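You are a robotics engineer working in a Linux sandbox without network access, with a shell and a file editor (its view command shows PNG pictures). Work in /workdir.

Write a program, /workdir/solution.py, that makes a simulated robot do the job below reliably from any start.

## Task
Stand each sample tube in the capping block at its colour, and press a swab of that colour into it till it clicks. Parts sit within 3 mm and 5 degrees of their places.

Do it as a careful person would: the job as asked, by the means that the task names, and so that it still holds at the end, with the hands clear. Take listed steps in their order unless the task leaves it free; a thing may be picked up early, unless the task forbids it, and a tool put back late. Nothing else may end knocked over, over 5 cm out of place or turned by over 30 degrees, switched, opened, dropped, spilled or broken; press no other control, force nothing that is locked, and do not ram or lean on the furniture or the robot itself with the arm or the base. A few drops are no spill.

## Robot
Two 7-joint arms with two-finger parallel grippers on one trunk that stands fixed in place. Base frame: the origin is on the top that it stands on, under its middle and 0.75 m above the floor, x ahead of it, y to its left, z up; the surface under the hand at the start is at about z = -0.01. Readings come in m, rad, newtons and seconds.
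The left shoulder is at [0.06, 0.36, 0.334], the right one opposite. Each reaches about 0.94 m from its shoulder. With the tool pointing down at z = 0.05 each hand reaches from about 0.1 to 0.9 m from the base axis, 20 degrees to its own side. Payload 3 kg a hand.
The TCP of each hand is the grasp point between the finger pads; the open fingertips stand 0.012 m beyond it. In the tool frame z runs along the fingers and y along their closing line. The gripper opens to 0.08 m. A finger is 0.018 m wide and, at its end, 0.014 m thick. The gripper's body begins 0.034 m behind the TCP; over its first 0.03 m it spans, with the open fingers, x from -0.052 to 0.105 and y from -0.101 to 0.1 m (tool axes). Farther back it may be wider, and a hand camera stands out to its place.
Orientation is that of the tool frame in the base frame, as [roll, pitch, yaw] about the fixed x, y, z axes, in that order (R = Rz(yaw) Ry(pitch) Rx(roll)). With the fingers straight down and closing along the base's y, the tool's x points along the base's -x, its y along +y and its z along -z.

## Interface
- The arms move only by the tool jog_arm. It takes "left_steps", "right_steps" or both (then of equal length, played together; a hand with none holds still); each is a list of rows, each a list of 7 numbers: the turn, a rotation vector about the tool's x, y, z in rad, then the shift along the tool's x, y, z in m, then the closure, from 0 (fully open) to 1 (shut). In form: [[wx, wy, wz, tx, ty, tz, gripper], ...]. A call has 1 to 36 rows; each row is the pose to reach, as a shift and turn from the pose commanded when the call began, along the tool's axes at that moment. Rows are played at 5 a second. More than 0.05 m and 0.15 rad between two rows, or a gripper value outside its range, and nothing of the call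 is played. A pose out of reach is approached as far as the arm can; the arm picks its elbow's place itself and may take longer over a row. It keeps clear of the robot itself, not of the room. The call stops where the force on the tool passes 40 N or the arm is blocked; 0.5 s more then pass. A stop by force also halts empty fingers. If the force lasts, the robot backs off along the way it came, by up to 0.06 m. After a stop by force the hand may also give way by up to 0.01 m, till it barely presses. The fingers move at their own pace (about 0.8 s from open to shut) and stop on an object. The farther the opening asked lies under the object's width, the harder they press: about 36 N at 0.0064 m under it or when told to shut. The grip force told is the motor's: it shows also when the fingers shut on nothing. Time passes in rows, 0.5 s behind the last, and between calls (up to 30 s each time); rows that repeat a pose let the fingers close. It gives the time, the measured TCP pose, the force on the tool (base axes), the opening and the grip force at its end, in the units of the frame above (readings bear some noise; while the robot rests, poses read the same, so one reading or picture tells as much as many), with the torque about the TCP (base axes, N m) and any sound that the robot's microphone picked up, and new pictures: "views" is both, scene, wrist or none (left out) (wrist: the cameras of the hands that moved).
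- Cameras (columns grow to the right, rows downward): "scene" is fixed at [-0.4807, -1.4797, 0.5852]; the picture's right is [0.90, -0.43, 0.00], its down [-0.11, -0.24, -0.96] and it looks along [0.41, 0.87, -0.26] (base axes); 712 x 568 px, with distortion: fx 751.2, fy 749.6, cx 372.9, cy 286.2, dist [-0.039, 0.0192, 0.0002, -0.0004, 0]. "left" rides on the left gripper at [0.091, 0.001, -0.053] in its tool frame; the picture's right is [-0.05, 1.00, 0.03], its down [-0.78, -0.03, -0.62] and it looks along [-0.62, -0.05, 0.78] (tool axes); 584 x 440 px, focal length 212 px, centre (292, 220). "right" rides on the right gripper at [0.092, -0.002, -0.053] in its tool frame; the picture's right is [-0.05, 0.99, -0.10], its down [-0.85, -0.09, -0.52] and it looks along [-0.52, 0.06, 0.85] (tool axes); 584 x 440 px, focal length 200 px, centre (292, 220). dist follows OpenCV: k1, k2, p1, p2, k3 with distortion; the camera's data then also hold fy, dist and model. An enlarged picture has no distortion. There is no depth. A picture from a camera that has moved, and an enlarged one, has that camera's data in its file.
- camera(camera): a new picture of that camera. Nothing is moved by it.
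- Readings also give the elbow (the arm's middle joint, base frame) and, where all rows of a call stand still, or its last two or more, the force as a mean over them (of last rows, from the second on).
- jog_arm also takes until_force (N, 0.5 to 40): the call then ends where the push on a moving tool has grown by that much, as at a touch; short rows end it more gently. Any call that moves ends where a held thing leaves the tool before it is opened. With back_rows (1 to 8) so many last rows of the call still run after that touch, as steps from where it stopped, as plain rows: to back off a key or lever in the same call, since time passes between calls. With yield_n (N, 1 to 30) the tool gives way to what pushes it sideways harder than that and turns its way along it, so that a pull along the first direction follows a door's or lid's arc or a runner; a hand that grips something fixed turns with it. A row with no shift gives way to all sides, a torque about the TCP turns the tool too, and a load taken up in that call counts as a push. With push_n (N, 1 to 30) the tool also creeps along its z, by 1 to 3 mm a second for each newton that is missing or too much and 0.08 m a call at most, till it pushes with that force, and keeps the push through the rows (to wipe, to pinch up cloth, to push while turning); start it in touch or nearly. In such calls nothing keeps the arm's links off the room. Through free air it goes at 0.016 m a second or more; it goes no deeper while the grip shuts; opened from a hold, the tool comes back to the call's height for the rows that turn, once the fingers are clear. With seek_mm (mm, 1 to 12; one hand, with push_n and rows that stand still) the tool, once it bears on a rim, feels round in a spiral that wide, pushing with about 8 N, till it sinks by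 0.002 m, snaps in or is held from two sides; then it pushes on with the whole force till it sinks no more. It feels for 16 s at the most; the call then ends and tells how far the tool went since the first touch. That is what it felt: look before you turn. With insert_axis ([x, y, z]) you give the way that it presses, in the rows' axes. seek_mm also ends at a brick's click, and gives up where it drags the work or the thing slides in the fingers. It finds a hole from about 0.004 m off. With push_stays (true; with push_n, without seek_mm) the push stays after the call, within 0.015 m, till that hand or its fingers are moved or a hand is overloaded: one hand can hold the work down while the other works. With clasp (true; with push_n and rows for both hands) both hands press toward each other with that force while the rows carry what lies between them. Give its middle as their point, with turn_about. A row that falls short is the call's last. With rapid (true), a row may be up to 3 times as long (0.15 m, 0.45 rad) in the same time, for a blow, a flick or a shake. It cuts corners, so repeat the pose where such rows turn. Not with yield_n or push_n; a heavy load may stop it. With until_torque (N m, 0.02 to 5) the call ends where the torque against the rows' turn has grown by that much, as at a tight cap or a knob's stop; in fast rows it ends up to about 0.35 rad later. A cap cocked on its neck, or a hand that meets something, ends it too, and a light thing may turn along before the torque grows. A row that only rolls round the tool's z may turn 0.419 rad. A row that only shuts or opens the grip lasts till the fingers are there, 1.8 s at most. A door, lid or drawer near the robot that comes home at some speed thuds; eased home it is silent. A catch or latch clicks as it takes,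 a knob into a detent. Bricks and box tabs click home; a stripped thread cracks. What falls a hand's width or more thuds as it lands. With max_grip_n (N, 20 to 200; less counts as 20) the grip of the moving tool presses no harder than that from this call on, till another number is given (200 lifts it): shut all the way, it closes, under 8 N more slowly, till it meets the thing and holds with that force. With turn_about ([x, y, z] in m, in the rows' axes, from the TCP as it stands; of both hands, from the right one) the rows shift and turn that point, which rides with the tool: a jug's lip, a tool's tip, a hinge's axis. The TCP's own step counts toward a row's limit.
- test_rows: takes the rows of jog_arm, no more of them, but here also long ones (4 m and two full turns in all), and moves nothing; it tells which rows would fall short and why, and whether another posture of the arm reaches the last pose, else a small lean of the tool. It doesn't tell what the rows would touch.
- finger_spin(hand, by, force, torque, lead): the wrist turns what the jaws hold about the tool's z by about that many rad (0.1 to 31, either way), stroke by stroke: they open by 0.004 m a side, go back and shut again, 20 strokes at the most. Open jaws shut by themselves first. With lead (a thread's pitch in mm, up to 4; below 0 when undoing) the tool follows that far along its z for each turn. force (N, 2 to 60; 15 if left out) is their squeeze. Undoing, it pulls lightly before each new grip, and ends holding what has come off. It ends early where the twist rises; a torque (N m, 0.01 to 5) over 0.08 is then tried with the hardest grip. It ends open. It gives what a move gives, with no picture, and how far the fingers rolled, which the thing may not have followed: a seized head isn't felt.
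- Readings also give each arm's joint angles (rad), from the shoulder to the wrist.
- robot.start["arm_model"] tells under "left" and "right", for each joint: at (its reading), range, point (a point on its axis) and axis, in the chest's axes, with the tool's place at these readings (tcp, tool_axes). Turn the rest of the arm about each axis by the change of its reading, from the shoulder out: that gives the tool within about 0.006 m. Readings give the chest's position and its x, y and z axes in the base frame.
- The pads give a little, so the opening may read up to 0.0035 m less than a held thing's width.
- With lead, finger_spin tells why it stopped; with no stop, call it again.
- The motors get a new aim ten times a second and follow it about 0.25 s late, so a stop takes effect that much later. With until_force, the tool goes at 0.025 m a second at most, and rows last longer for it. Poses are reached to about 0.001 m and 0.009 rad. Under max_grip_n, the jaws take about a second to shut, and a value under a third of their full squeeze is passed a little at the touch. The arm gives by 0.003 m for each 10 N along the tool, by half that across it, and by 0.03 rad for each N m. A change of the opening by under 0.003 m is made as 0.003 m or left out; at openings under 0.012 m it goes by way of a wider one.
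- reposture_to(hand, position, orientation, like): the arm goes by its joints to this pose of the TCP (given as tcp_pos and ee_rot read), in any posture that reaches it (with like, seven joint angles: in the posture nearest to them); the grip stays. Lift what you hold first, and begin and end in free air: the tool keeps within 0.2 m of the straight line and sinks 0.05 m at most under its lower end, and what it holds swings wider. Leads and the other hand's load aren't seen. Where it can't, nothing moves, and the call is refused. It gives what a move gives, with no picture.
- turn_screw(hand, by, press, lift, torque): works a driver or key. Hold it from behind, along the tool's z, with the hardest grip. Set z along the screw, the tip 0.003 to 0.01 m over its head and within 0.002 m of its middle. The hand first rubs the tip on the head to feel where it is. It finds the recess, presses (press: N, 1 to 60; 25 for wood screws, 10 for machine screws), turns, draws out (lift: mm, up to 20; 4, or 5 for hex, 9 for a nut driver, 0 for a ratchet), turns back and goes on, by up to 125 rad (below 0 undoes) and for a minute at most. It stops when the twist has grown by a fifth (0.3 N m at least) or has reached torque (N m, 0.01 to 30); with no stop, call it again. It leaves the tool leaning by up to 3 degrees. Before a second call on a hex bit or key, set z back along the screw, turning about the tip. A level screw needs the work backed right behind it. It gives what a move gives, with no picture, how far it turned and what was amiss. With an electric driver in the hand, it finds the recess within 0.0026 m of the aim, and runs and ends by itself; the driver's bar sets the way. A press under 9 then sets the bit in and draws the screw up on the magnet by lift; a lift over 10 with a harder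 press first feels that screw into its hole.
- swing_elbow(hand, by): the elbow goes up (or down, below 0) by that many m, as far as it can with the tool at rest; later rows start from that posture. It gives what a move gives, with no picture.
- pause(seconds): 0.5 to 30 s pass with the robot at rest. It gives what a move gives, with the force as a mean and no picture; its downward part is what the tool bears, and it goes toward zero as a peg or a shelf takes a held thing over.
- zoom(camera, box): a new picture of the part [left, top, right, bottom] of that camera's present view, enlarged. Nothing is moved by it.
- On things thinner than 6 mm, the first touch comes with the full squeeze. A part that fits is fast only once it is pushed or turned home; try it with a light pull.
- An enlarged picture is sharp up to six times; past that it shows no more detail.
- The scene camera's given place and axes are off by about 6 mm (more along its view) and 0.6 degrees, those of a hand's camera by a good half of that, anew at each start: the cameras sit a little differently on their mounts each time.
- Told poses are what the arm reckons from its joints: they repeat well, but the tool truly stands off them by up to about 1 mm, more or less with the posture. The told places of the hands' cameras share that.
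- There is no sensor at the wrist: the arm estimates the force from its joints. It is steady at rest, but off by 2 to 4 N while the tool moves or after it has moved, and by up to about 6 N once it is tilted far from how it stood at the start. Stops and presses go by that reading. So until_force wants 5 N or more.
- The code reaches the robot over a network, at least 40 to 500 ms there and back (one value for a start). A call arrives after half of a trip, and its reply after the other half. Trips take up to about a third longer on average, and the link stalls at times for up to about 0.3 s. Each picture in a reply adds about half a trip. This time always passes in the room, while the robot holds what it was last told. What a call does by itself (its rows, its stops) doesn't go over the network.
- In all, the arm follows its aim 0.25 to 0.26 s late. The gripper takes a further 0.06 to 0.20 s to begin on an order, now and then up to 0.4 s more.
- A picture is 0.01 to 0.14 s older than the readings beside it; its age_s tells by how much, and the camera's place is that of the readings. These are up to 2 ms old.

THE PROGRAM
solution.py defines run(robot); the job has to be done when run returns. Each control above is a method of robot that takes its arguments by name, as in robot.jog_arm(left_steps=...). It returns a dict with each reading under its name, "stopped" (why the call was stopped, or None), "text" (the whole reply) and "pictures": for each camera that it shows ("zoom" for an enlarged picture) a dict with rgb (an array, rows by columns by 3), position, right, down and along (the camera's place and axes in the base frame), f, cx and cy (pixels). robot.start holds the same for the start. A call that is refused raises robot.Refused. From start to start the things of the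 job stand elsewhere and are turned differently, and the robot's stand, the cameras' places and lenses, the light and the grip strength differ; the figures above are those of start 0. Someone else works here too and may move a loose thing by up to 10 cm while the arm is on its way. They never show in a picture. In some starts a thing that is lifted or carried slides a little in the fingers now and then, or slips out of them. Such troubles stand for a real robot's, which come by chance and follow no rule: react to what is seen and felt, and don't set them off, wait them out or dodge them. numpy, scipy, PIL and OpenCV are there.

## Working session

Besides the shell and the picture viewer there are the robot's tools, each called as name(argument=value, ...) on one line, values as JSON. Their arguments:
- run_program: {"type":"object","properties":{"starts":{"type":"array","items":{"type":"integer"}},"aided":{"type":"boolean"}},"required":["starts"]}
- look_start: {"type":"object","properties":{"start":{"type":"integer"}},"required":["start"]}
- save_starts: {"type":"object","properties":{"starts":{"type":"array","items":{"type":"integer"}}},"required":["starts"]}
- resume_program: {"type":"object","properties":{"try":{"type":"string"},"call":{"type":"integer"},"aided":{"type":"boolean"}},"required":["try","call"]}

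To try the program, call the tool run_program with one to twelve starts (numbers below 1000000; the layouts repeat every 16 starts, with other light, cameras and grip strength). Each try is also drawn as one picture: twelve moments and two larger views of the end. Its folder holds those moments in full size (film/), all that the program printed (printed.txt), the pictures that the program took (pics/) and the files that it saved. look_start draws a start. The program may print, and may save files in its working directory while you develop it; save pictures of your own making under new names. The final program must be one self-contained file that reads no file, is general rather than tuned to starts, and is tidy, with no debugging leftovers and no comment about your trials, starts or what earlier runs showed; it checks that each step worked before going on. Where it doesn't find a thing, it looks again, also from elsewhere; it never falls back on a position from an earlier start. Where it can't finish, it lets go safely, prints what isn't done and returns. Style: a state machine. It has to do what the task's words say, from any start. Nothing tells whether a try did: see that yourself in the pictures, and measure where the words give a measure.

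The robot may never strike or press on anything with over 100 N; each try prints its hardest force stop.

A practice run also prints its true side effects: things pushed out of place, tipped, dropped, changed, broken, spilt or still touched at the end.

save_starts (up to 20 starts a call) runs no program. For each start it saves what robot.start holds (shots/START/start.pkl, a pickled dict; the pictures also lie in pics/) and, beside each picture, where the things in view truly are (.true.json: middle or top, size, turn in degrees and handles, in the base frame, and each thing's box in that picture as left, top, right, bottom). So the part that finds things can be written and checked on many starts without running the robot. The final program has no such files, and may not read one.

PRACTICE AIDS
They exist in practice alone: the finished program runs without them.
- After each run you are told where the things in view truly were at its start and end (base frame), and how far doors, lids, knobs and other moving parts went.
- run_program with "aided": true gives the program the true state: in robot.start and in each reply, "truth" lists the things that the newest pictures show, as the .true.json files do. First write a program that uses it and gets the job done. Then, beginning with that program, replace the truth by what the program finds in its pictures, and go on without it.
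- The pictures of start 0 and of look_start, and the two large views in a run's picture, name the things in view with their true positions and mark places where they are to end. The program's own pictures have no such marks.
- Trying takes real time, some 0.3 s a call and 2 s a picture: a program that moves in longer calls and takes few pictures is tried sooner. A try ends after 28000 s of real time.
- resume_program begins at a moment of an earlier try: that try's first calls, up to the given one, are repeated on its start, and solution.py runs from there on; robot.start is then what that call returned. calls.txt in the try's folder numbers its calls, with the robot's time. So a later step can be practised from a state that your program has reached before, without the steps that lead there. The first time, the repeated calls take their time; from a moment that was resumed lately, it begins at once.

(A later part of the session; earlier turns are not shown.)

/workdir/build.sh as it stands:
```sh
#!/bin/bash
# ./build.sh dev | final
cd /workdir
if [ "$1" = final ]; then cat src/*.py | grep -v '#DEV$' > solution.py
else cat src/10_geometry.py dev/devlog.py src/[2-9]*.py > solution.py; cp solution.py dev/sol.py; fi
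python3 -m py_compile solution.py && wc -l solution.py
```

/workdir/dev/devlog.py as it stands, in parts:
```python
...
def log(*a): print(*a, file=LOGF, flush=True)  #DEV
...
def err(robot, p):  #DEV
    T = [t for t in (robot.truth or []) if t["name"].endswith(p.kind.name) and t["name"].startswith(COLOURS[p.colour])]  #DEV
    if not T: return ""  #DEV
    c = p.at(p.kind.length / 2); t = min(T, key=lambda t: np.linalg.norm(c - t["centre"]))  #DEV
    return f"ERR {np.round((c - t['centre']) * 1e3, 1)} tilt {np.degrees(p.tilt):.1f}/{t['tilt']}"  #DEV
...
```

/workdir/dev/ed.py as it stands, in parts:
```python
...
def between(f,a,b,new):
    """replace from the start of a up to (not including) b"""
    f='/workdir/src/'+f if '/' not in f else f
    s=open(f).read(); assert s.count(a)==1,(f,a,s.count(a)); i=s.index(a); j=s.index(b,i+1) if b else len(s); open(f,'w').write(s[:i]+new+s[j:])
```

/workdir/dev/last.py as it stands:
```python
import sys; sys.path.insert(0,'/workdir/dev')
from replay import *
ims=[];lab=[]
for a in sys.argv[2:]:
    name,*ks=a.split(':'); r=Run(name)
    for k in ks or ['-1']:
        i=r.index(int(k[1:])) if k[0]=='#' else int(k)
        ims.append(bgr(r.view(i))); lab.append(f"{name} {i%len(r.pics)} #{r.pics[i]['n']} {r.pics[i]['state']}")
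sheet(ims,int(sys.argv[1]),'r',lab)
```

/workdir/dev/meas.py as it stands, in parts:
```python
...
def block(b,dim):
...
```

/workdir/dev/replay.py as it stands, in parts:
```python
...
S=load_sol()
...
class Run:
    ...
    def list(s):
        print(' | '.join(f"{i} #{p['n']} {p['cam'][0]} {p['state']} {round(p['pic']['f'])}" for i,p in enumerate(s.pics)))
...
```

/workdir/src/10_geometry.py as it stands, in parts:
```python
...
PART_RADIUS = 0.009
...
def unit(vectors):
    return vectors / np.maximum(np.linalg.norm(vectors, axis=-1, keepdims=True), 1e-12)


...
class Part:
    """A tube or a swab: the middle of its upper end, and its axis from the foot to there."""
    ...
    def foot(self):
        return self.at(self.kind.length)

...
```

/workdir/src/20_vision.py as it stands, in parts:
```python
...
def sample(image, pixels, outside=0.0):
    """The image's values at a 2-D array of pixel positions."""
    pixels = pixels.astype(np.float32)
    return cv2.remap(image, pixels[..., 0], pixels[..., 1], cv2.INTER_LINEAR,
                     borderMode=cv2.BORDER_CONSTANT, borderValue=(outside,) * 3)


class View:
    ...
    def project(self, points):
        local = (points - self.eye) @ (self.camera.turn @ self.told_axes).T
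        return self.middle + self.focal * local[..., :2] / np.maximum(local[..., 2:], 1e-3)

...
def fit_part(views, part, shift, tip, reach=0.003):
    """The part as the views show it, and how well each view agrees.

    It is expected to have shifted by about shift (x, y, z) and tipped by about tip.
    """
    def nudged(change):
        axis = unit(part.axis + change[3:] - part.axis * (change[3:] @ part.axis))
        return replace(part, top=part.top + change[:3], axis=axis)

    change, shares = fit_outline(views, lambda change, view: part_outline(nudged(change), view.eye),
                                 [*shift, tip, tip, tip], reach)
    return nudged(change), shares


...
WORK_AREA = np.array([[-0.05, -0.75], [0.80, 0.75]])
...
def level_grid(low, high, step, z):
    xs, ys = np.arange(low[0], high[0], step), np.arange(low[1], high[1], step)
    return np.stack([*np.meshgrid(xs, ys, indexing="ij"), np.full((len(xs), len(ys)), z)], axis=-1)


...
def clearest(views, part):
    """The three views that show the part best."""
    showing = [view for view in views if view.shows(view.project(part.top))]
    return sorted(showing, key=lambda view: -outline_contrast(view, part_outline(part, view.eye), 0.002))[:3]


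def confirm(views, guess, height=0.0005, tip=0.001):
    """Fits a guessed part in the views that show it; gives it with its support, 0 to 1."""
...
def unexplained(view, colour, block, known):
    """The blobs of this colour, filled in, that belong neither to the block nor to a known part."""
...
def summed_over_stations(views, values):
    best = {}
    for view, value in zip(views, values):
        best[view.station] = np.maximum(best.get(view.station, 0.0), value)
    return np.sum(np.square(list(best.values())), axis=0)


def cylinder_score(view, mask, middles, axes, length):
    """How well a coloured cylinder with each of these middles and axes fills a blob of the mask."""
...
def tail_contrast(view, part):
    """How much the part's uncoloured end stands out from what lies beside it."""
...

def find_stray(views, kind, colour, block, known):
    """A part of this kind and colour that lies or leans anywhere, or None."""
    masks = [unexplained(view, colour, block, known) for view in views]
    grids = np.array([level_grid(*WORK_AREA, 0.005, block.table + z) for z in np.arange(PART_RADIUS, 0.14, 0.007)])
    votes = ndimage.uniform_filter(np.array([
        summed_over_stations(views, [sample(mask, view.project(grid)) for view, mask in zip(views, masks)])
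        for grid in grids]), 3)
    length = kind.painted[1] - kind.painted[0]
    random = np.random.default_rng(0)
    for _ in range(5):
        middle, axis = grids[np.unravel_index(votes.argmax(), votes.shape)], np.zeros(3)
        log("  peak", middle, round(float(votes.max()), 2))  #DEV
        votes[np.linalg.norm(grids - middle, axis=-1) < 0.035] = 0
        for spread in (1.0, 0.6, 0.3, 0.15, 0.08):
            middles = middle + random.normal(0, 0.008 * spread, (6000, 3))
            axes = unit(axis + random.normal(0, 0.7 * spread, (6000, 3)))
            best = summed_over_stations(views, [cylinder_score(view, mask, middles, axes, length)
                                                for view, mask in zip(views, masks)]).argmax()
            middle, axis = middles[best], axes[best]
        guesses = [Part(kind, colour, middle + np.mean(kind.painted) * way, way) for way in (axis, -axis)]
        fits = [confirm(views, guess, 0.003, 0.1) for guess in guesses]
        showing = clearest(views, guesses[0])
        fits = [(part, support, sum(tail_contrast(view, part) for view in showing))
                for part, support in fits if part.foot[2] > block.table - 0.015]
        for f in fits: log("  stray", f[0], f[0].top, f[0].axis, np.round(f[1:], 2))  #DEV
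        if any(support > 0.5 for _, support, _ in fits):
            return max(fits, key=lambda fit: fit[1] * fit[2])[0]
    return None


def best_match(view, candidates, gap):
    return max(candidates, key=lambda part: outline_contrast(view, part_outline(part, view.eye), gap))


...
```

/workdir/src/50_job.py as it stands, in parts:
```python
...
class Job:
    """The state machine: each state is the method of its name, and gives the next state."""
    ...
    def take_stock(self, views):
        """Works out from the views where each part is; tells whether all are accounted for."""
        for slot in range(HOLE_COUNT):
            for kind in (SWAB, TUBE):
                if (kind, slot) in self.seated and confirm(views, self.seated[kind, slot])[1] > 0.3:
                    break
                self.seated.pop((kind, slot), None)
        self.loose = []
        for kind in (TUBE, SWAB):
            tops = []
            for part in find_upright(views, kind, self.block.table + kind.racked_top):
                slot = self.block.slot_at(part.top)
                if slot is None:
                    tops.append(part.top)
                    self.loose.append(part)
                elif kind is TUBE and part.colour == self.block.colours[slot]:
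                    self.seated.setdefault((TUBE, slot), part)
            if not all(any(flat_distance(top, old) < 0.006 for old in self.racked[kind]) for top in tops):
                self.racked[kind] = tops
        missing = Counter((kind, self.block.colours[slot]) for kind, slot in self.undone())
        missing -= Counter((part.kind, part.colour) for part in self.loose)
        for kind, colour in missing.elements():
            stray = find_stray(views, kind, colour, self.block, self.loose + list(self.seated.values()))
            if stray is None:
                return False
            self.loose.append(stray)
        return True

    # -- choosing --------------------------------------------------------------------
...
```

```bash
cd /workdir; python3 dev/stats.py 017 | cut -c1-260 | uniq -c | head -70; for s in 0 3 7; do echo "== $s"; grep -E "^(DROPS|SETBACK|STATE SURVEY|STATE FINISH|  stray|  peak|loose.*tilt [1-9][0-9])" runs/017_start$s/log.txt | cut -c1-200; done
```

```text
      1 == 017_start0 surveys 4 options 17 maxcost 42.41 loose [40.  48.  41.2] approach [30.7 48.2 39.5] held [2.1 3.2 2.8] tube [0.3 1.1 0.3] check [1.3 0.7 0.3] min held share [0.48, 0.7] min upright [0.33, 0.57] min stick [0.99, 0.99] 
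      1    pu0.2 pu-0.1 pu0.0 pu0.3 pu7.8 pu7.5 pu2.0 pu-0.5 pl0.6F pr-0.8T pl1.3F pr0.0T pl1.2F pr0.2T pl1.6F pr0.2T pl2.3F pr1.0T
      1    ['167'] SETBACK CARRY test drop
      1    ['215'] slide [-6.7  0.   0.2] 8.36  ERR [-1.7  2.4  2.8] tilt 8.8/13
      1    ['215'] SETBACK STAND_TUBE the blue tube has turned in the fingers
      1    ['315'] SETBACK CARRY test drop
      1    ['424'] slide [-0.3  0.3 -0.6] 1.52  ERR [-1.5 -1.2 -0.3] tilt 1.5/0
      1    ['470'] SETBACK GRASP the fingers did not get down round the green swab
      1 == 017_start12 surveys 4 options 15 maxcost 11.59 loose [ 2.4  6.1 30.5] approach [0.9 1.1 1.8] held [3.3 5.4 8.7] tube [0.8 1.2 0.4] check [0.7 1.3 1. ] min held share [0.38, 0.52] min upright [0.48, 0.6] min stick [0.99, 0.99] 
      1    pu-0.4 pu-0.6 pu-0.3 pu-0.4 pu0.3 pl0.8F pr-0.5T pl1.0T pr0.9T pl1.3F pr-0.3T pl0.5F pr-0.4T pl1.4F pr0.1T pu1.4 pu0.4 pl1.0F pr-0.1T
      1    ['160'] SETBACK CARRY test drop
      1    ['271'] slide [0.  0.2 1. ] 1.58  ERR [ 0.2 -0.1 -0.7] tilt 1.3/0
      1    ['313'] slide [-0.3  0.1 -0.2] 1.64  ERR [-0.2  1.3 -0.3] tilt 1.2/1
      1    ['448'] slide [-3.5  0.1  9.7] 3.92  ERR [-3.3  5.4 -8.7] tilt 3.7/9
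      1    ['469'] SETBACK CARRY test drop
      1    ['512'] slide [ 2.5 -0.1  1.2] 4.56  ERR [ 0.9 -0.6 -2.1] tilt 3.8/2
      1 == 017_start2 surveys 3 options 79 maxcost 22.5 loose [1.9 1.1 2.3] approach [1.4 0.7 1.8] held [1.5 1.  2. ] check [1.9 0.8 1.8] min held share [0.74, 0.74] min upright [0.0, 0.76] min stick [] 
      1    pu-0.1 pu-0.0 pu-0.6 pu-0.2 pu-0.4 pu-0.2 pu-0.1 pu-0.7 pu-0.4 pu-0.3 pu-0.4 pu-0.1 pu-0.0 pu-0.3 pu-0.2 pu-0.7 pu-0.3 pu-1.0 pu-0.1 pu-0.4 pu-0.3 pu-0.4 pu-0.7 pu-0.5 pu-0.4 pu-1.0 pu-0.1 pu-0.1 pu-0.6 pu-0.4 pu-0.1 pu-0.4 pu-0.0 pu-0.3 pu-0.8 pu-0.0 pu0.3
      1    ['102'] SETBACK CARRY test drop
      1    ['241'] SETBACK STAND_TUBE the green tube met something on its way down
      1    ['247'] SETBACK STAND_TUBE the green tube met something on its way down
      1    ['253'] SETBACK STAND_TUBE the green tube met something on its way down
      1    ['277'] SETBACK STAND_TUBE the green tube met something on its way down
      1    ['283'] SETBACK STAND_TUBE the green tube met something on its way down
      1    ['289'] SETBACK STAND_TUBE the green tube met something on its way down
      1    ['310'] SETBACK STAND_TUBE the green tube met something on its way down
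      1    ['314'] SETBACK CARRY test drop
      1    ['420'] SETBACK STAND_TUBE the green tube met something on its way down
      1    ['426'] SETBACK STAND_TUBE the green tube met something on its way down
      1    ['432'] SETBACK STAND_TUBE the green tube met something on its way down
      1    ['452'] SETBACK STAND_TUBE the green tube met something on its way down
      1    ['459'] SETBACK STAND_TUBE the green tube met something on its way down
      1    ['465'] SETBACK STAND_TUBE the green tube met something on its way down
      1    ['484'] SETBACK STAND_TUBE the green tube met something on its way down
      1    ['490'] SETBACK STAND_TUBE the green tube met something on its way down
      1    ['510'] SETBACK STAND_TUBE the green tube met something on its way down
      1    ['530'] SETBACK STAND_TUBE the green tube met something on its way down
      1    ['551'] SETBACK STAND_TUBE the green tube met something on its way down
      1    ['572'] SETBACK STAND_TUBE the green tube met something on its way down
      1    ['596'] SETBACK STAND_TUBE the green tube met something on its way down
      1    ['616'] SETBACK STAND_TUBE the green tube met something on its way down
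      1    ['636'] SETBACK STAND_TUBE the green tube met something on its way down
      1    ['655'] SETBACK STAND_TUBE the green tube met something on its way down
      1    ['675'] SETBACK STAND_TUBE the green tube met something on its way down
      1    ['696'] SETBACK STAND_TUBE the green tube met something on its way down
      1    ['718'] SETBACK STAND_TUBE the green tube met something on its way down
      1    ['739'] SETBACK STAND_TUBE the green tube met something on its way down
      1    ['759'] SETBACK STAND_TUBE the green tube met something on its way down
      1    ['779'] SETBACK STAND_TUBE the green tube met something on its way down
      1    ['802'] SETBACK STAND_TUBE the green tube met something on its way down
      1    ['822'] SETBACK STAND_TUBE the green tube met something on its way down
      1    ['843'] SETBACK STAND_TUBE the green tube met something on its way down
      1    ['864'] SETBACK STAND_TUBE the green tube met something on its way down
      1    ['885'] SETBACK STAND_TUBE the green tube met something on its way down
      1    ['904'] SETBACK STAND_TUBE the green tube met something on its way down
      1    ['924'] SETBACK STAND_TUBE the green tube met something on its way down
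      1    ['946'] SETBACK STAND_TUBE the green tube met something on its way down
      1    ['968'] SETBACK STAND_TUBE the green tube met something on its way down
      1    ['988'] SETBACK STAND_TUBE the green tube met something on its way down
      1    ['1011'] SETBACK STAND_TUBE the green tube met something on its way down
      1    ['1034'] SETBACK STAND_TUBE the green tube met something on its way down
      1    ['1055'] SETBACK STAND_TUBE the green tube met something on its way down
      1    ['1076'] SETBACK STAND_TUBE the green tube met something on its way down
      1    ['1098'] SETBACK STAND_TUBE the green tube met something on its way down
      1    ['1121'] SETBACK STAND_TUBE the green tube met something on its way down
      1    ['1141'] SETBACK STAND_TUBE the green tube met something on its way down
      1    ['1160'] SETBACK STAND_TUBE the green tube met something on its way down
      1    ['1179'] SETBACK STAND_TUBE the green tube met something on its way down
      1    ['1200'] SETBACK STAND_TUBE the green tube met something on its way down
      1    ['1221'] SETBACK STAND_TUBE the green tube met something on its way down
== 0
STATE SURVEY 3.5
DROPS {5: 0.4949837319089748, 11: 0.7466792137748454}
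SETBACK CARRY test drop
STATE SURVEY 31.8
  peak [ 0.32   -0.335   0.0691] 2.66
  stray blue tube [ 0.3239 -0.3509  0.0429] [ 0.0752 -0.4281 -0.9006] [0.42 3.13]
  stray blue tube [ 0.3186 -0.3195  0.106 ] [-0.0732  0.4521  0.889 ] [0.38 2.99]
  peak [ 0.32   -0.36    0.0411] 2.16
  stray blue tube [ 0.3226 -0.3736  0.0123] [ 0.0253 -0.6302 -0.776 ] [0.29 4.62]
  stray blue tube [ 0.3208 -0.3293  0.0674] [-0.024   0.6291  0.777 ] [0.29 2.9 ]
  peak [ 0.32   -0.32    0.1041] 2.13
  stray blue tube [ 0.3201 -0.3228  0.1183] [-0.0165  0.2155  0.9764] [0.54 2.39]
  stray blue tube [ 0.3217 -0.338   0.0479] [ 0.0207 -0.156  -0.9875] [0.57 0.78]
loose blue tube [ 0.3201 -0.3228  0.1183] [-0.0165  0.2155  0.9764] ERR [-1.1  3.4  1.5] tilt 12.5/0
SETBACK STAND_TUBE the blue tube has turned in the fingers
SETBACK CARRY test drop
STATE SURVEY 66.2
  peak [ 0.26    0.035  -0.0009] 3.76
  stray green swab [ 0.2631  0.038  -0.0058] [ 0.5649  0.3071 -0.7658] [0.49 2.56]
  peak [0.25   0.04   0.0341] 1.71
  stray green swab [ 0.2633  0.0381 -0.0058] [ 0.5665  0.3521 -0.7451] [0.49 2.96]
  peak [ 0.565  -0.015   0.0621] 1.17
  stray green swab [ 0.5761 -0.0115  0.0604] [0.9716 0.0084 0.2364] [0.26 0.12]
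  stray green swab [ 0.5507 -0.0114  0.0522] [-0.9477  0.015  -0.3188] [0.27 0.29]
  peak [0.25   0.065  0.0621] 1.0
  stray green swab [0.2603 0.0759 0.0926] [ 0.9179 -0.1096  0.3815] [0. 0.]
  stray green swab [0.2372 0.0773 0.081 ] [-0.888   0.0024 -0.4598] [0.17 0.07]
  peak [0.265  0.03   0.0691] 0.99
  stray green swab [0.2561 0.0322 0.0876] [-0.4063  0.138   0.9033] [0.32 0.76]
  stray green swab [0.2687 0.0286 0.0645] [ 0.5044 -0.1264 -0.8542] [0.22 0.43]
  peak [ 0.26    0.035  -0.0009] 8.54
  stray green swab [ 0.2654  0.0409 -0.0087] [ 0.7535  0.2268 -0.6171] [0.48 2.35]
  peak [0.25   0.04   0.0341] 3.55
  stray green swab [ 0.2655  0.0412 -0.009 ] [ 0.7608  0.2144 -0.6125] [0.47 2.45]
  peak [ 0.565  -0.015   0.0621] 2.62
  stray green swab [ 0.5752 -0.0133  0.0654] [ 0.8275 -0.1209  0.5483] [0.33 0.13]
  stray green swab [ 0.5516 -0.0099  0.0524] [-0.9441  0.1595 -0.2885] [0.3  0.76]
  peak [0.26   0.005  0.0341] 2.38
  stray green swab [ 0.262   0.0387 -0.0058] [ 0.1078  0.5384 -0.8357] [0.54 2.46]
loose green swab [ 0.262   0.0387 -0.0058] [ 0.1078  0.5384 -0.8357] ERR [ 40.  -48.   41.2] tilt 146.7/90
SETBACK GRASP the fingers did not get down round the green swab
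STATE SURVEY 116.8
  peak [ 0.26    0.035  -0.0009] 3.79
  stray green swab [ 0.2643  0.0373 -0.0052] [ 0.762   0.1374 -0.6328] [0.39 2.1 ]
  peak [0.25   0.04   0.0341] 1.72
  stray green swab [ 0.2632  0.0382 -0.0054] [ 0.5627  0.342  -0.7526] [0.51 2.96]
loose green swab [ 0.2632  0.0382 -0.0054] [ 0.5627  0.342  -0.7526] ERR [ 16.2 -37.6  37. ] tilt 138.8/90
STATE FINISH 129.0
== 3
STATE SURVEY 3.3
DROPS {3: 0.6475764643335732, 13: 0.41627134200408533}
SETBACK CARRY test drop
STATE SURVEY 25.3
SETBACK CARRY stopped in row 7 (right hand): the held thing left the tool; the commanded pose is now the measured one
STATE SURVEY 50.0
SETBACK CARRY test drop
STATE SURVEY 68.2
  peak [0.28   0.405  0.0087] 1.95
  stray green swab [0.2845 0.3921 0.0056] [ 0.1788 -0.9839 -0.0049] [0.82 1.93]
  stray green swab [0.2795 0.4202 0.0064] [-0.1213  0.9812 -0.1498] [0.55 0.21]
loose green swab [0.2845 0.3921 0.0056] [ 0.1788 -0.9839 -0.0049] ERR [ 0.7  1.3 -2.1] tilt 90.3/90
STATE FINISH 84.9
== 7
STATE SURVEY 3.3
DROPS {6: 0.9419336957604738, 10: 0.47546623981158964}
SETBACK CARRY test drop
STATE SURVEY 35.7
SETBACK CARRY test drop
STATE SURVEY 54.1
  peak [ 0.17   -0.215   0.0034] 3.76
  stray red swab [ 0.1866 -0.2223  0.0082] [ 0.8647 -0.4532  0.2165] [0.68 0.12]
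  stray red swab [ 0.1604 -0.2056  0.0038] [-0.7886  0.614  -0.0349] [0.79 1.61]
loose red swab [ 0.1604 -0.2056  0.0038] [-0.7886  0.614  -0.0349] ERR [0.8 0.6 1.7] tilt 92.0/91
STATE SURVEY 78.4
  peak [ 0.17   -0.215   0.0034] 3.7
  stray red swab [ 0.1815 -0.2209  0.0062] [ 0.8101 -0.5776  0.1006] [0.53 0.12]
  stray red swab [ 0.1605 -0.2055  0.0038] [-0.781   0.6244 -0.0167] [0.82 1.67]
loose red swab [ 0.1605 -0.2055  0.0038] [-0.781   0.6244 -0.0167] ERR [0.4 0.2 0.7] tilt 91.0/91
STATE FINISH 94.7
```

```bash
cd /workdir && grep -n "left the tool" runs/017_start3/log.txt | head -2 | cut -c1-40; n=$(grep -n "SETBACK CARRY stopped" runs/017_start3/log.txt | cut -d: -f1); sed -n "$((n-12)),$((n+5))p" runs/017_start3/log.txt | sed -E 's/ q \[[^]]*\]//' | cut -c1-300; python3 - <<'E'
import sys; sys.path.insert(0,'dev')
from replay import *
for s in (0,2):
    r=Run(f'017_start{s}'); print(' '.join(f"{i}#{p['n']}{p['state'][:2]}" for i,p in enumerate(r.pics) if p['n']<(480 if s==0 else 260) and (p['n']>160 or s==2 and p['n']>100)))
E
```

```text
435:  # 271 jog_arm right 489.5 [0.2313,
436:SETBACK CARRY stopped in row 7 (righ
  # 264 jog_arm left 478.9 [0.2698, 0.1458, 0.7511] F [0.1, 0.0, 0.7] w 0.03 0.0 {} []
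  # 265 reposture_to left 480.2 [0.2698, 0.1463, 0.7498] F [-0.1, 0.0, 0.5] w 0.03 0.0 {'hand': 'left', 'position': [0.26991685401019483, 0.1456756793957752, 0.75], 'orientation': [-3.1415926535897927, 0.0, 2.34580580493895], 'like': [0.795786848650843, -0.47, 0.0, 1.39, 0.0, 2.22, 0.0]} []
STATE APPROACH 49.7
  # 267 jog_arm right 483.1 [0.2311, 0.1852, 0.1531] F [0.4, -0.8, 1.2] w 0.03 0.0 {} []
  # 268 zoom {'camera': 'right', 'box': [225, 208, 344, 298]}
  upright 1.0
approach blue swab [-0.     -0.0002 -0.0004] ERR [-0.6 -0.1  1. ] tilt 0.1/0
STATE GRASP 50.0
  # 269 jog_arm right 486.1 [0.232, 0.185, 0.1157] F [-0.5, 0.4, -0.8] w 0.03 0.0 {'until_force': 7.0} []
  # 270 jog_arm right 487.5 [0.2321, 0.1849, 0.1156] F [-0.5, 0.2, -0.9] w 0.0179 28.5 {} []
STATE CARRY 50.0
  # 271 jog_arm right 489.5 [0.2313, 0.1848, 0.1438] F [-0.8, 2.6, -0.3] w 0.0 21.9 {} [('stopped in row 7 (right hand)', 'the held thing left the tool; the commanded pose is now the measured one')]
SETBACK CARRY stopped in row 7 (right hand): the held thing left the tool; the commanded pose is now the measured one
STATE RECOVER 50.0
  # 272 jog_arm right 491.1 [0.2314, 0.1847, 0.1435] F [-0.9, 3.0, -0.4] w 0.03 0.1 {} []
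  # 273 jog_arm right 492.2 [0.2313, 0.1846, 0.1803] F [1.9, -0.4, -0.7] w 0.03 0.2 {} []
STATE SURVEY 50.0
  # 275 jog_arm right 499.7 [0.3438, -0.2634, 0.7497] F [-0.2, -1.0, 0.7] w 0.03 0.0 {} []
52#162AP 53#173SU 54#174SU 55#175SU 56#176SU 57#179SU 58#180SU 59#181SU 60#182SU 61#183SU 62#184SU 63#185SU 64#191SU 65#192SU 66#193SU 67#194SU 68#195SU 69#198SU 70#199SU 71#200SU 72#201SU 73#202SU 74#203SU 75#204SU 76#209AP 77#215ST 78#219ST 79#222ST 80#225ST 81#227ST 82#232CH 83#235AP 84#240ST 85#243ST 86#247CH 87#254AP 88#260TH 89#264TH 90#274CH 91#277AP 92#285TH 93#290TH 94#300CH 95#309AP 96#321SU 97#322SU 98#323SU 99#326SU 100#327SU 101#328SU 102#329SU 103#330SU 104#336SU 105#337SU 106#338SU 107#339SU 108#340SU 109#343SU 110#344SU 111#345SU 112#346SU 113#347SU 114#348SU 115#353SU 116#354SU 117#355SU 118#356SU 119#359SU 120#360SU 121#361SU 122#362SU 123#365SU 124#366SU 125#367SU 126#372SU 127#373SU 128#374SU 129#375SU 130#376SU 131#380SU 132#381SU 133#382SU 134#383SU 135#386SU 136#387SU 137#388SU 138#389SU 139#390SU 140#398AP 141#403TH 142#406TH 143#414CH 144#418AP 145#424TH 146#427TH 147#437CH 148#440AP 149#446TH 150#449TH 151#462CH 152#468AP 153#477SU 154#478SU
37#105SU 38#106SU 39#107SU 40#108SU 41#109SU 42#110SU 43#111SU 44#114SU 45#115SU 46#116SU 47#117SU 48#118SU 49#119SU 50#120SU 51#126SU 52#127SU 53#128SU 54#129SU 55#132SU 56#133SU 57#134SU 58#135SU 59#136SU 60#137SU 61#138SU 62#144SU 63#145SU 64#146SU 65#147SU 66#148SU 67#149SU 68#150SU 69#153SU 70#154SU 71#155SU 72#156SU 73#157SU 74#158SU 75#159SU 76#162SU 77#163SU 78#164SU 79#165SU 80#166SU 81#167SU 82#168SU 83#173SU 84#174SU 85#175SU 86#176SU 87#177SU 88#180SU 89#181SU 90#182SU 91#183SU 92#184SU 93#185SU 94#186SU 95#190SU 96#191SU 97#197AP 98#203ST 99#207ST 100#211CH 101#214AP 102#222ST 103#225ST 104#229CH 105#232AP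 106#239ST 107#241ST 108#245ST 109#247ST 110#251ST 111#253ST 112#257SE
```

```bash
cd /workdir && python3 dev/last.py 3 017_start0:76 017_start0:152 017_start0:96 017_start2:106 017_start2:107 017_start2:37
```

```text
(no output)
```

View /workdir/pics/r.png

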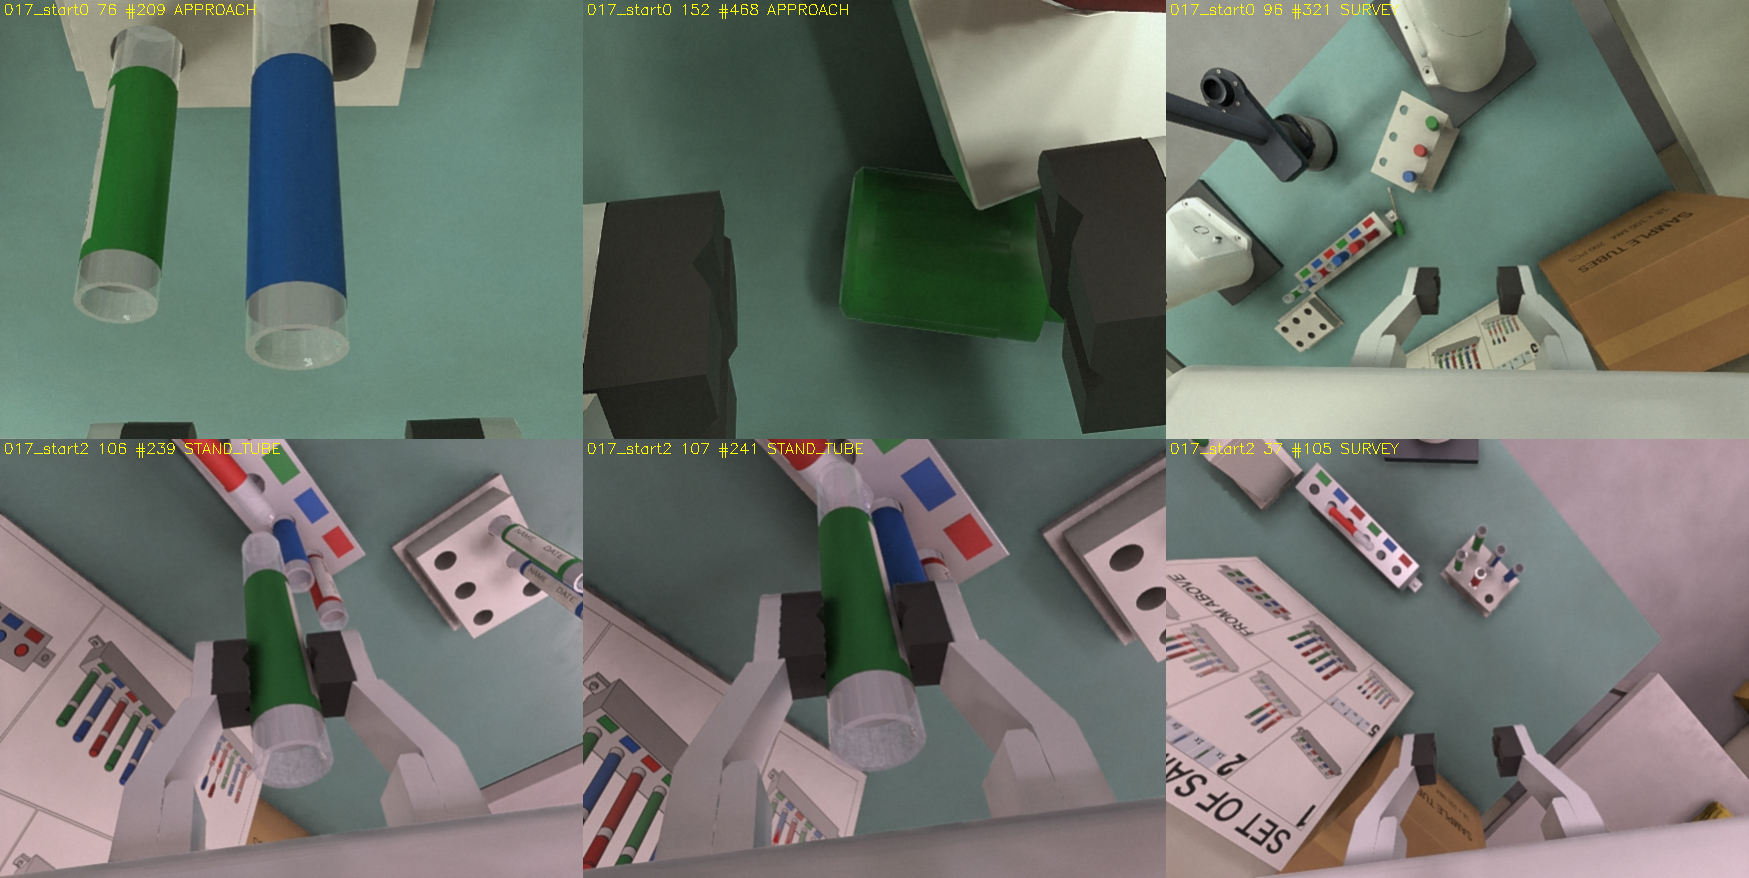

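```bash
cd /workdir && grep -E "^(SETBACK CARRY|STATE SURVEY|STATE FINISH|  stray|  peak|loose.*tilt [1-9][0-9])" runs/017_start2/log.txt | cut -c1-140 | head -34; for s in 3 7; do echo == $s; n=$(grep -n "^STATE CHOOSE" runs/017_start$s/log.txt | tail -1 | cut -d: -f1); tail -n +$n runs/017_start$s/log.txt | grep -E "^(option|test)" | head -14 | cut -c1-230; done
```

```text
STATE SURVEY 3.5
SETBACK CARRY test drop
STATE SURVEY 17.1
  peak [0.29   0.19   0.0211] 3.1
  stray red tube [0.2713 0.1669 0.0268] [-0.6699 -0.6892 -0.2761] [0.56 1.74]
  stray red tube [0.3191 0.2162 0.0505] [0.6654 0.6858 0.2948] [0.5  1.06]
  peak [0.335  0.435  0.0561] 1.79
  stray green tube [0.3433 0.4358 0.0879] [ 0.1918 -0.0266  0.9811] [0.24 2.47]
  stray green tube [0.3298 0.4376 0.0182] [-0.188   0.0242 -0.9819] [0.26 1.78]
  peak [0.33   0.44   0.0211] 1.22
  stray green tube [ 0.2978  0.4538 -0.0074] [-0.6126  0.2949 -0.7333] [0.12 2.16]
  peak [0.5    0.105  0.0491] 1.03
  stray green tube [0.5113 0.0964 0.079 ] [ 0.3589 -0.4783  0.8015] [0.07 0.51]
  stray green tube [0.4857 0.1305 0.022 ] [-0.359   0.4775 -0.8019] [0.07 0.05]
  peak [0.34   0.47   0.0001] 0.96
  stray green tube [0.3337 0.4292 0.0409] [-0.1154 -0.7847  0.6091] [0.12 1.41]
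  stray green tube [ 0.3415  0.4826 -0.0057] [ 0.1102  0.7454 -0.6574] [0.13 1.15]
  peak [0.54   0.14   0.0561] 0.89
  stray green tube [0.5373 0.1362 0.0978] [-0.1332 -0.1479  0.98  ] [0.23 1.67]
  stray green tube [0.5464 0.1469 0.0292] [ 0.1342  0.153  -0.9791] [0.26 2.12]
  peak [0.29   0.185  0.0351] 7.82
  stray red tube [0.2708 0.1653 0.0363] [-0.6989 -0.7152 -0.0011] [0.96 1.14]
  stray red tube [0.3206 0.2163 0.0364] [0.6994 0.7148 0.0028] [0.96 0.61]
loose red tube [0.2708 0.1653 0.0363] [-0.6989 -0.7152 -0.0011] ERR [-0.3  0.1  1.3] tilt 90.1/90
SETBACK CARRY test drop
STATE SURVEY 76.4
  peak [0.245  0.3    0.0001] 3.79
  stray green tube [0.2669 0.2795 0.0013] [ 0.6957 -0.718  -0.0188] [0.96 0.16]
  stray green tube [0.2173 0.3307 0.0027] [-0.6957  0.7181  0.0186] [0.96 4.17]
  peak [0.495  0.105  0.0561] 1.04
  stray green tube [0.4878 0.1302 0.0216] [-0.3314  0.4917 -0.8052] [0.04 0.01]
  stray green tube [0.5112 0.0949 0.0791] [ 0.3014 -0.5005  0.8115] [0.04 1.32]
  peak [0.315  0.445  0.0071] 0.95
  stray green tube [ 0.2969  0.4533 -0.022 ] [-0.556   0.2355 -0.7971] [0.   2.12]
== 3
option left green swab 5 13.11 [ 0.2267  0.1951  0.0136 -1.5861 -0.5236] [ 0.4935 -1.3448  0.1187 -2.495   1.0521]
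test left 36 left hand would fall short: row 11, 12, 13, 14, 15, 16, 17, 18, 32, 33, 34, 35, 36 (row 11: the arm would meet the robot's body; short by 0.012 m and 0.0 rad; another posture of the arm reaches the last pose)
option left green swab 5 14.59 [ 0.2267  0.1951  0.0136 -1.5861 -0.5236] [ 0.4951 -1.3524  0.1187 -3.0109  1.0521]
test left 36 left hand would fall short: row 11, 12, 13, 14, 15, 16, 17, 31, 32, 33, 34, 35, 36 (row 11: the arm would meet the robot's body; short by 0.038 m and 0.0 rad; another posture of the arm reaches the last pose)
option left green swab 5 15.97 [ 0.2267  0.1951  0.0137 -1.5861 -0.6632] [ 0.4936 -1.3446  0.1187 -2.4951  0.9125]
test left 36 left hand would fall short: row 12, 13, 14, 15, 16, 17, 18 (row 12: the arm would meet the robot's body; short by 0.056 m and 0.0 rad; another posture of the arm reaches the last pose)
option left green swab 5 16.74 [ 0.2267  0.1951  0.0136 -1.5861 -0.5236] [ 0.4926 -1.3427  0.1187 -2.3225  1.0521]
test left 36 left hand would fall short: row 11, 12, 13, 14, 15, 16, 17, 18, 32, 33, 34, 35, 36 (row 11: the arm would meet the robot's body; short by 0.005 m and 0.0 rad; another posture of the arm reaches the last pose)
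option left green swab 5 17.39 [ 0.2267  0.1951  0.0137 -1.5861 -0.6632] [ 0.4952 -1.3524  0.1187 -3.0109  0.9125]
test left 36 left hand would fall short: row 11, 12, 13, 14, 15, 16, 17, 31, 32, 33, 34, 35, 36 (row 11: the arm would meet the robot's body; short by 0.015 m and 0.0 rad; another posture of the arm reaches the last pose)
option left green swab None 19.31 [ 0.2267  0.1951  0.0136 -1.5861 -0.5236] [ 0.2531 -0.7925  0.1153 -3.0472  1.0521]
test left 36 left hand would fall short: row 11, 12, 13, 14, 15, 16, 17, 18 (row 11: the arm would meet the robot's body; short by 0.005 m and 0.0 rad; another posture of the arm reaches the last pose)
option left green swab 5 19.55 [ 0.2267  0.1951  0.0137 -1.5861 -0.6632] [ 0.4927 -1.3425  0.1187 -2.3227  0.9125]
test left 36 left hand would fall short: row 12, 13, 14, 15, 16, 17, 19 (row 12: the arm would meet the robot's body; short by 0.019 m and 0.0 rad; another posture of the arm reaches the last pose)
== 7
option left red swab None 28.05 [ 0.5833 -1.3815  0.0093  0.7071  0.0349] [ 0.3236  0.1779  0.0087 -1.2251  0.0182]
test left 36 left hand would fall short: row 15, 16, 17, 18, 19 (row 15: the arm would meet the robot's body; short by 0.061 m and 0.0 rad; another posture of the arm reaches the last pose)
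option left red swab None 28.33 [ 0.5833 -1.3815  0.0093  0.7071  0.0349] [ 0.4959 -1.0014  0.0087 -0.744   0.0182]
test left 36 left hand would fall short: row 18, 19, 20, 21, 22 (row 18: the arm would meet the robot's body; short by 0.061 m and 0.0 rad; another posture of the arm reaches the last pose)
option left red swab None 28.45 [ 0.5833 -1.3815  0.0093  0.7071  0.0349] [0.3127 0.186  0.0087 1.5593 0.0182]
test left 36 left hand would fall short: row 14, 15, 16, 17, 18 (row 14: the arm would meet the robot's body; short by 0.034 m and 0.0 rad; another posture of the arm reaches the last pose)
option left red swab None 30.94 [ 0.5833 -1.3815  0.0099  0.7071 -0.1047] [ 0.3236  0.1779  0.0093 -1.2251 -0.1214]
test left 36 left hand would fall short: row 15, 16, 17, 18, 19 (row 15: the arm would meet the robot's body; short by 0.062 m and 0.0 rad; another posture of the arm reaches the last pose)
option left red swab None 31.18 [ 0.5833 -1.3815  0.0099  0.7071 -0.1047] [ 0.4959 -1.0014  0.0093 -0.7439 -0.1214]
test left 36 left hand would fall short: row 18, 19, 20, 21, 22 (row 18: the arm would meet the robot's body; short by 0.062 m and 0.0 rad; another posture of the arm reaches the last pose)
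option left red swab None 31.21 [ 0.5833 -1.3815  0.0099  0.7071 -0.1047] [ 0.3127  0.186   0.0093  1.5593 -0.1214]
test left 36 left hand would fall short: row 14, 15, 16, 17, 18 (row 14: the arm would meet the robot's body; short by 0.035 m and 0.0 rad; another posture of the arm reaches the last pose)
option left red swab None 37.88 [ 0.5833 -1.3815  0.0108  0.7071 -0.2443] [ 0.3236  0.1778  0.0102 -1.225  -0.2611]
test left 36 left hand would fall short: row 15, 16, 17, 18, 19 (row 15: the arm would meet the robot's body; short by 0.065 m and 0.0 rad; another posture of the arm reaches the last pose)
```

```bash
cd /workdir && python3 - <<'E'
import sys; sys.path.insert(0,'dev'); from ed import *
# ---- vision
sub('20_vision.py','''                                 [*shift, tip, tip, tip], reach)''','''                                 [*shift, *np.broadcast_to(tip, 3)], reach)''')
between('20_vision.py','def find_stray(','def best_match(','''def fill_blobs(views, masks, middle, length, freedom):
    """The middle and axis of the cylinder near this middle that best fills the masks' blobs.

    The axis has only those components (x, y, z) for which freedom is 1.
    """
    random, axis = np.random.default_rng(0), np.zeros(3)
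    for spread in (1.0, 0.6, 0.3, 0.15, 0.08):
        middles = middle + random.normal(0, 0.01 * spread, (4000, 3))
        axes = unit((axis + random.normal(0, 0.7 * spread, (4000, 3))) * freedom)
        best = summed_over_stations(views, [cylinder_score(view, mask, middles, axes, length)
                                            for view, mask in zip(views, masks)]).argmax()
        middle, axis = middles[best], axes[best]
    return middle, axis


def find_stray(views, kind, colour, block, known):
    """A part of this kind and colour that stands, lies or leans anywhere, and its support."""
    masks = [unexplained(view, colour, block, known) for view in views]
    grids = np.array([level_grid(*WORK_AREA, 0.005, block.table + z) for z in np.arange(PART_RADIUS, 0.14, 0.007)])
    votes = ndimage.uniform_filter(np.array([
        summed_over_stations(views, [sample(mask, view.project(grid)) for view, mask in zip(views, masks)])
        for grid in grids]), 3)
    found = [(None, 0.0)]
    for _ in range(4):
        peak = grids[np.unravel_index(votes.argmax(), votes.shape)]
        log("  peak", peak, round(float(votes.max()), 2))  #DEV
        votes[np.linalg.norm(grids - peak, axis=-1) < 0.035] = 0
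        # Standing and lying are likelier than leaning.
        for freedom, weight in (((0, 0, 1), 1.0), ((1, 1, 0), 1.0), ((1, 1, 1), 0.8)):
            middle, axis = fill_blobs(views, masks, peak, kind.painted[1] - kind.painted[0], freedom)
            guesses = [Part(kind, colour, middle + np.mean(kind.painted) * way, way) for way in (axis, -axis)]
            showing = clearest(views, guesses[0])
            fits = [confirm(views, guess, 0.003, 0.005 + 0.1 * np.array(freedom))
                    for guess in guesses if guess.foot[2] > block.table - 0.015]
            for f in fits: log("  stray", freedom, f[0], f[0].top, f[0].axis, round(f[1], 2), round(sum(tail_contrast(view, f[0]) for view in showing), 2))  #DEV
            if fits:
                part, support = max(fits, key=lambda fit: fit[1] * sum(tail_contrast(view, fit[0]) for view in showing))
                found.append((part, weight * support))
        if max(support for _, support in found) > 0.65:
            break
    return max(found, key=lambda fit: fit[1])


''')
sub('50_job.py','''        for kind, colour in missing.elements():
            stray = find_stray(views, kind, colour, self.block, self.loose + list(self.seated.values()))
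            if stray is None:
                return False
            self.loose.append(stray)
        return True
''','''        sure = True
        for kind, colour in missing.elements():
            stray, support = find_stray(views, kind, colour, self.block, self.loose + list(self.seated.values()))
            if support > 0.38:
                self.loose.append(stray)
            sure &= support > 0.65
        return sure
''')
sub('50_job.py','tells whether all are accounted for.','tells whether all were clearly seen.')
E
./build.sh dev
cat > dev/t_stray.py <<'E'
"""t_stray.py RUNPREFIX [-v]: replays the later surveys"""
import sys,glob,time; sys.path.insert(0,'/workdir/dev')
from replay import *
from multiprocessing import Pool
cv2.setNumThreads(1)
K=dict(tube=S.TUBE,swab=S.SWAB); un=lambda p: S.Part(K[p[0]],p[1],np.array(p[2]),np.array(p[3]))
V='-v' in sys.argv
def one(a):
    name,n0,n1=a; r=Run(name); sn=[s for s in r.L['extra']['snaps'] if s['n']==n0 and s['state']=='SURVEY'][0]
    msgs=[]; S.log=lambda *a: msgs.append(' '.join(map(str,a))) if V and a[0][0]==' ' else None
    ids=[i for i,e in enumerate(r.pics) if n0<e['n']<=n1]
    f0={c:r.L['start']['pictures'][c]['f'] for c in ('left','right')}
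    views=[(i,r.view(i)) for i in ids]; stations=list(dict.fromkeys(v.station for _,v in views))
    close=[v for k,(i,v) in enumerate(views) if k and views[k-1][1].station==v.station]
    class R: truth=[t for i in ids for t in (r.pics[i]['truth'] or [])]
    out=[]
    for ns in sorted({4,len(stations)}):
        j=S.Job.__new__(S.Job); j.block=r.block; j.seated={(K[k],s):un(p) for k,s,p in sn['seated']}; j.racked={K[k]:[np.array(t) for t in v] for k,v in sn['racked'].items()}; j.loose=[]
        t=time.process_time(); ok=j.take_stock([v for v in close if v.station in stations[:ns]])
        odd=[p for p in j.loose if p.fallen or abs(p.top[2]-j.block.table-p.kind.racked_top)>0.003]
        out.append(f"{name} #{n0} st{ns} {ok} n={len(j.loose)+len(j.seated)} {time.process_time()-t:.0f}s "+'; '.join(f"{p} {p.top.round(3)} {S.err(R,p)}" for p in odd)); out+=msgs; msgs.clear()
    return '\n'.join(out)
jobs=[]
for a in sys.argv[1:]:
  if a[0]=='-': continue
  pre,_,only=a.partition(':')
  for d in sorted(glob.glob(f'/workdir/runs/{pre}')+glob.glob(f'/workdir/runs/{pre}_*')):
    sn=pickle.load(open(d+'/log.pkl','rb'))['extra']['snaps']
    ep=[(d.split('/')[-1],a['n'],b['n']) for a,b in zip(sn,sn[1:]) if a['state']=='SURVEY']
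    jobs+=[e for e in ep[0 if only else 1:] if not only or e[1]==int(only)]
with Pool(4) as p:
    for o in p.imap(one,jobs): print(o)
E
nproc; time OMP_NUM_THREADS=1 python3 dev/t_stray.py 017
```

```text
1808 solution.py
2
017_start0 #167 st4 True n=12 10s blue tube [ 0.321 -0.337  0.118] ERR [-0.9  0.2 -0. ] tilt 0.6/0
017_start0 #315 st4 True n=12 12s green swab [ 0.266  0.033 -0.001] ERR [1.2 0.4 0.2] tilt 89.8/90
017_start0 #315 st10 True n=12 17s green swab [ 0.267  0.033 -0.001] ERR [ 1.  -0.5 -0.5] tilt 89.7/90
017_start0 #471 st4 True n=12 9s green swab [ 0.266  0.033 -0.001] ERR [1.2 0.2 0.1] tilt 89.9/90
017_start12 #160 st4 False n=12 17s blue tube [0.345 0.324 0.094] ERR [-2.2 -1.3 -0.8] tilt 17.1/10
017_start12 #160 st10 False n=12 28s blue tube [0.346 0.344 0.028] ERR [ 0.9 -3.5 30.5] tilt 170.5/10
017_start12 #370 st4 False n=11 5s 
017_start12 #370 st11 True n=12 9s 
017_start12 #469 st4 False n=12 17s blue swab [ 0.22  -0.168 -0.001] ERR [-3.   2.8 -0.7] tilt 89.9/90
017_start2 #102 st4 True n=12 12s red tube [0.27  0.166 0.037] ERR [-0.7  0.5  2.2] tilt 89.8/90
017_start2 #102 st10 True n=12 18s red tube [0.27  0.166 0.036] ERR [-0.7  0.7  1.2] tilt 89.7/90
017_start2 #314 st4 False n=10 32s green tube [0.217 0.331 0.002] ERR [-0.8 -0.2  3. ] tilt 89.5/90; red tube [0.27  0.165 0.037] ERR [-1.   1.1  2.1] tilt 89.7/90
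017_start2 #314 st10 True n=12 23s green tube [0.217 0.331 0.002] ERR [-0.9  0.   2.6] tilt 89.3/90; red tube [0.27  0.166 0.036] ERR [-1.2  1.3  1.3] tilt 89.8/90
017_start3 #132 st4 True n=12 6s 
017_start3 #273 st4 True n=12 7s 
017_start3 #419 st4 True n=12 9s green swab [0.285 0.392 0.006] ERR [ 0.7  1.3 -2.3] tilt 90.1/90
017_start5 #118 st4 False n=12 18s blue tube [0.609 0.374 0.005] ERR [-0.3 -0.6  2.7] tilt 116.9/116
017_start5 #272 st4 False n=10 13s 
017_start5 #272 st11 True n=12 11s blue tube [0.407 0.258 0.097] ERR [-0.3  0.1  2.3] tilt 0.0/0
017_start7 #176 st4 True n=12 7s 
017_start7 #292 st4 True n=12 10s red swab [ 0.16  -0.205  0.004] ERR [ 0.4  0.2 -0. ] tilt 89.6/91
017_start7 #412 st4 True n=12 10s red swab [ 0.161 -0.205  0.004] ERR [ 0.4  0.  -0. ] tilt 89.9/91
real	2m43.645s
user	5m3.422s
sys	0m5.351s
```

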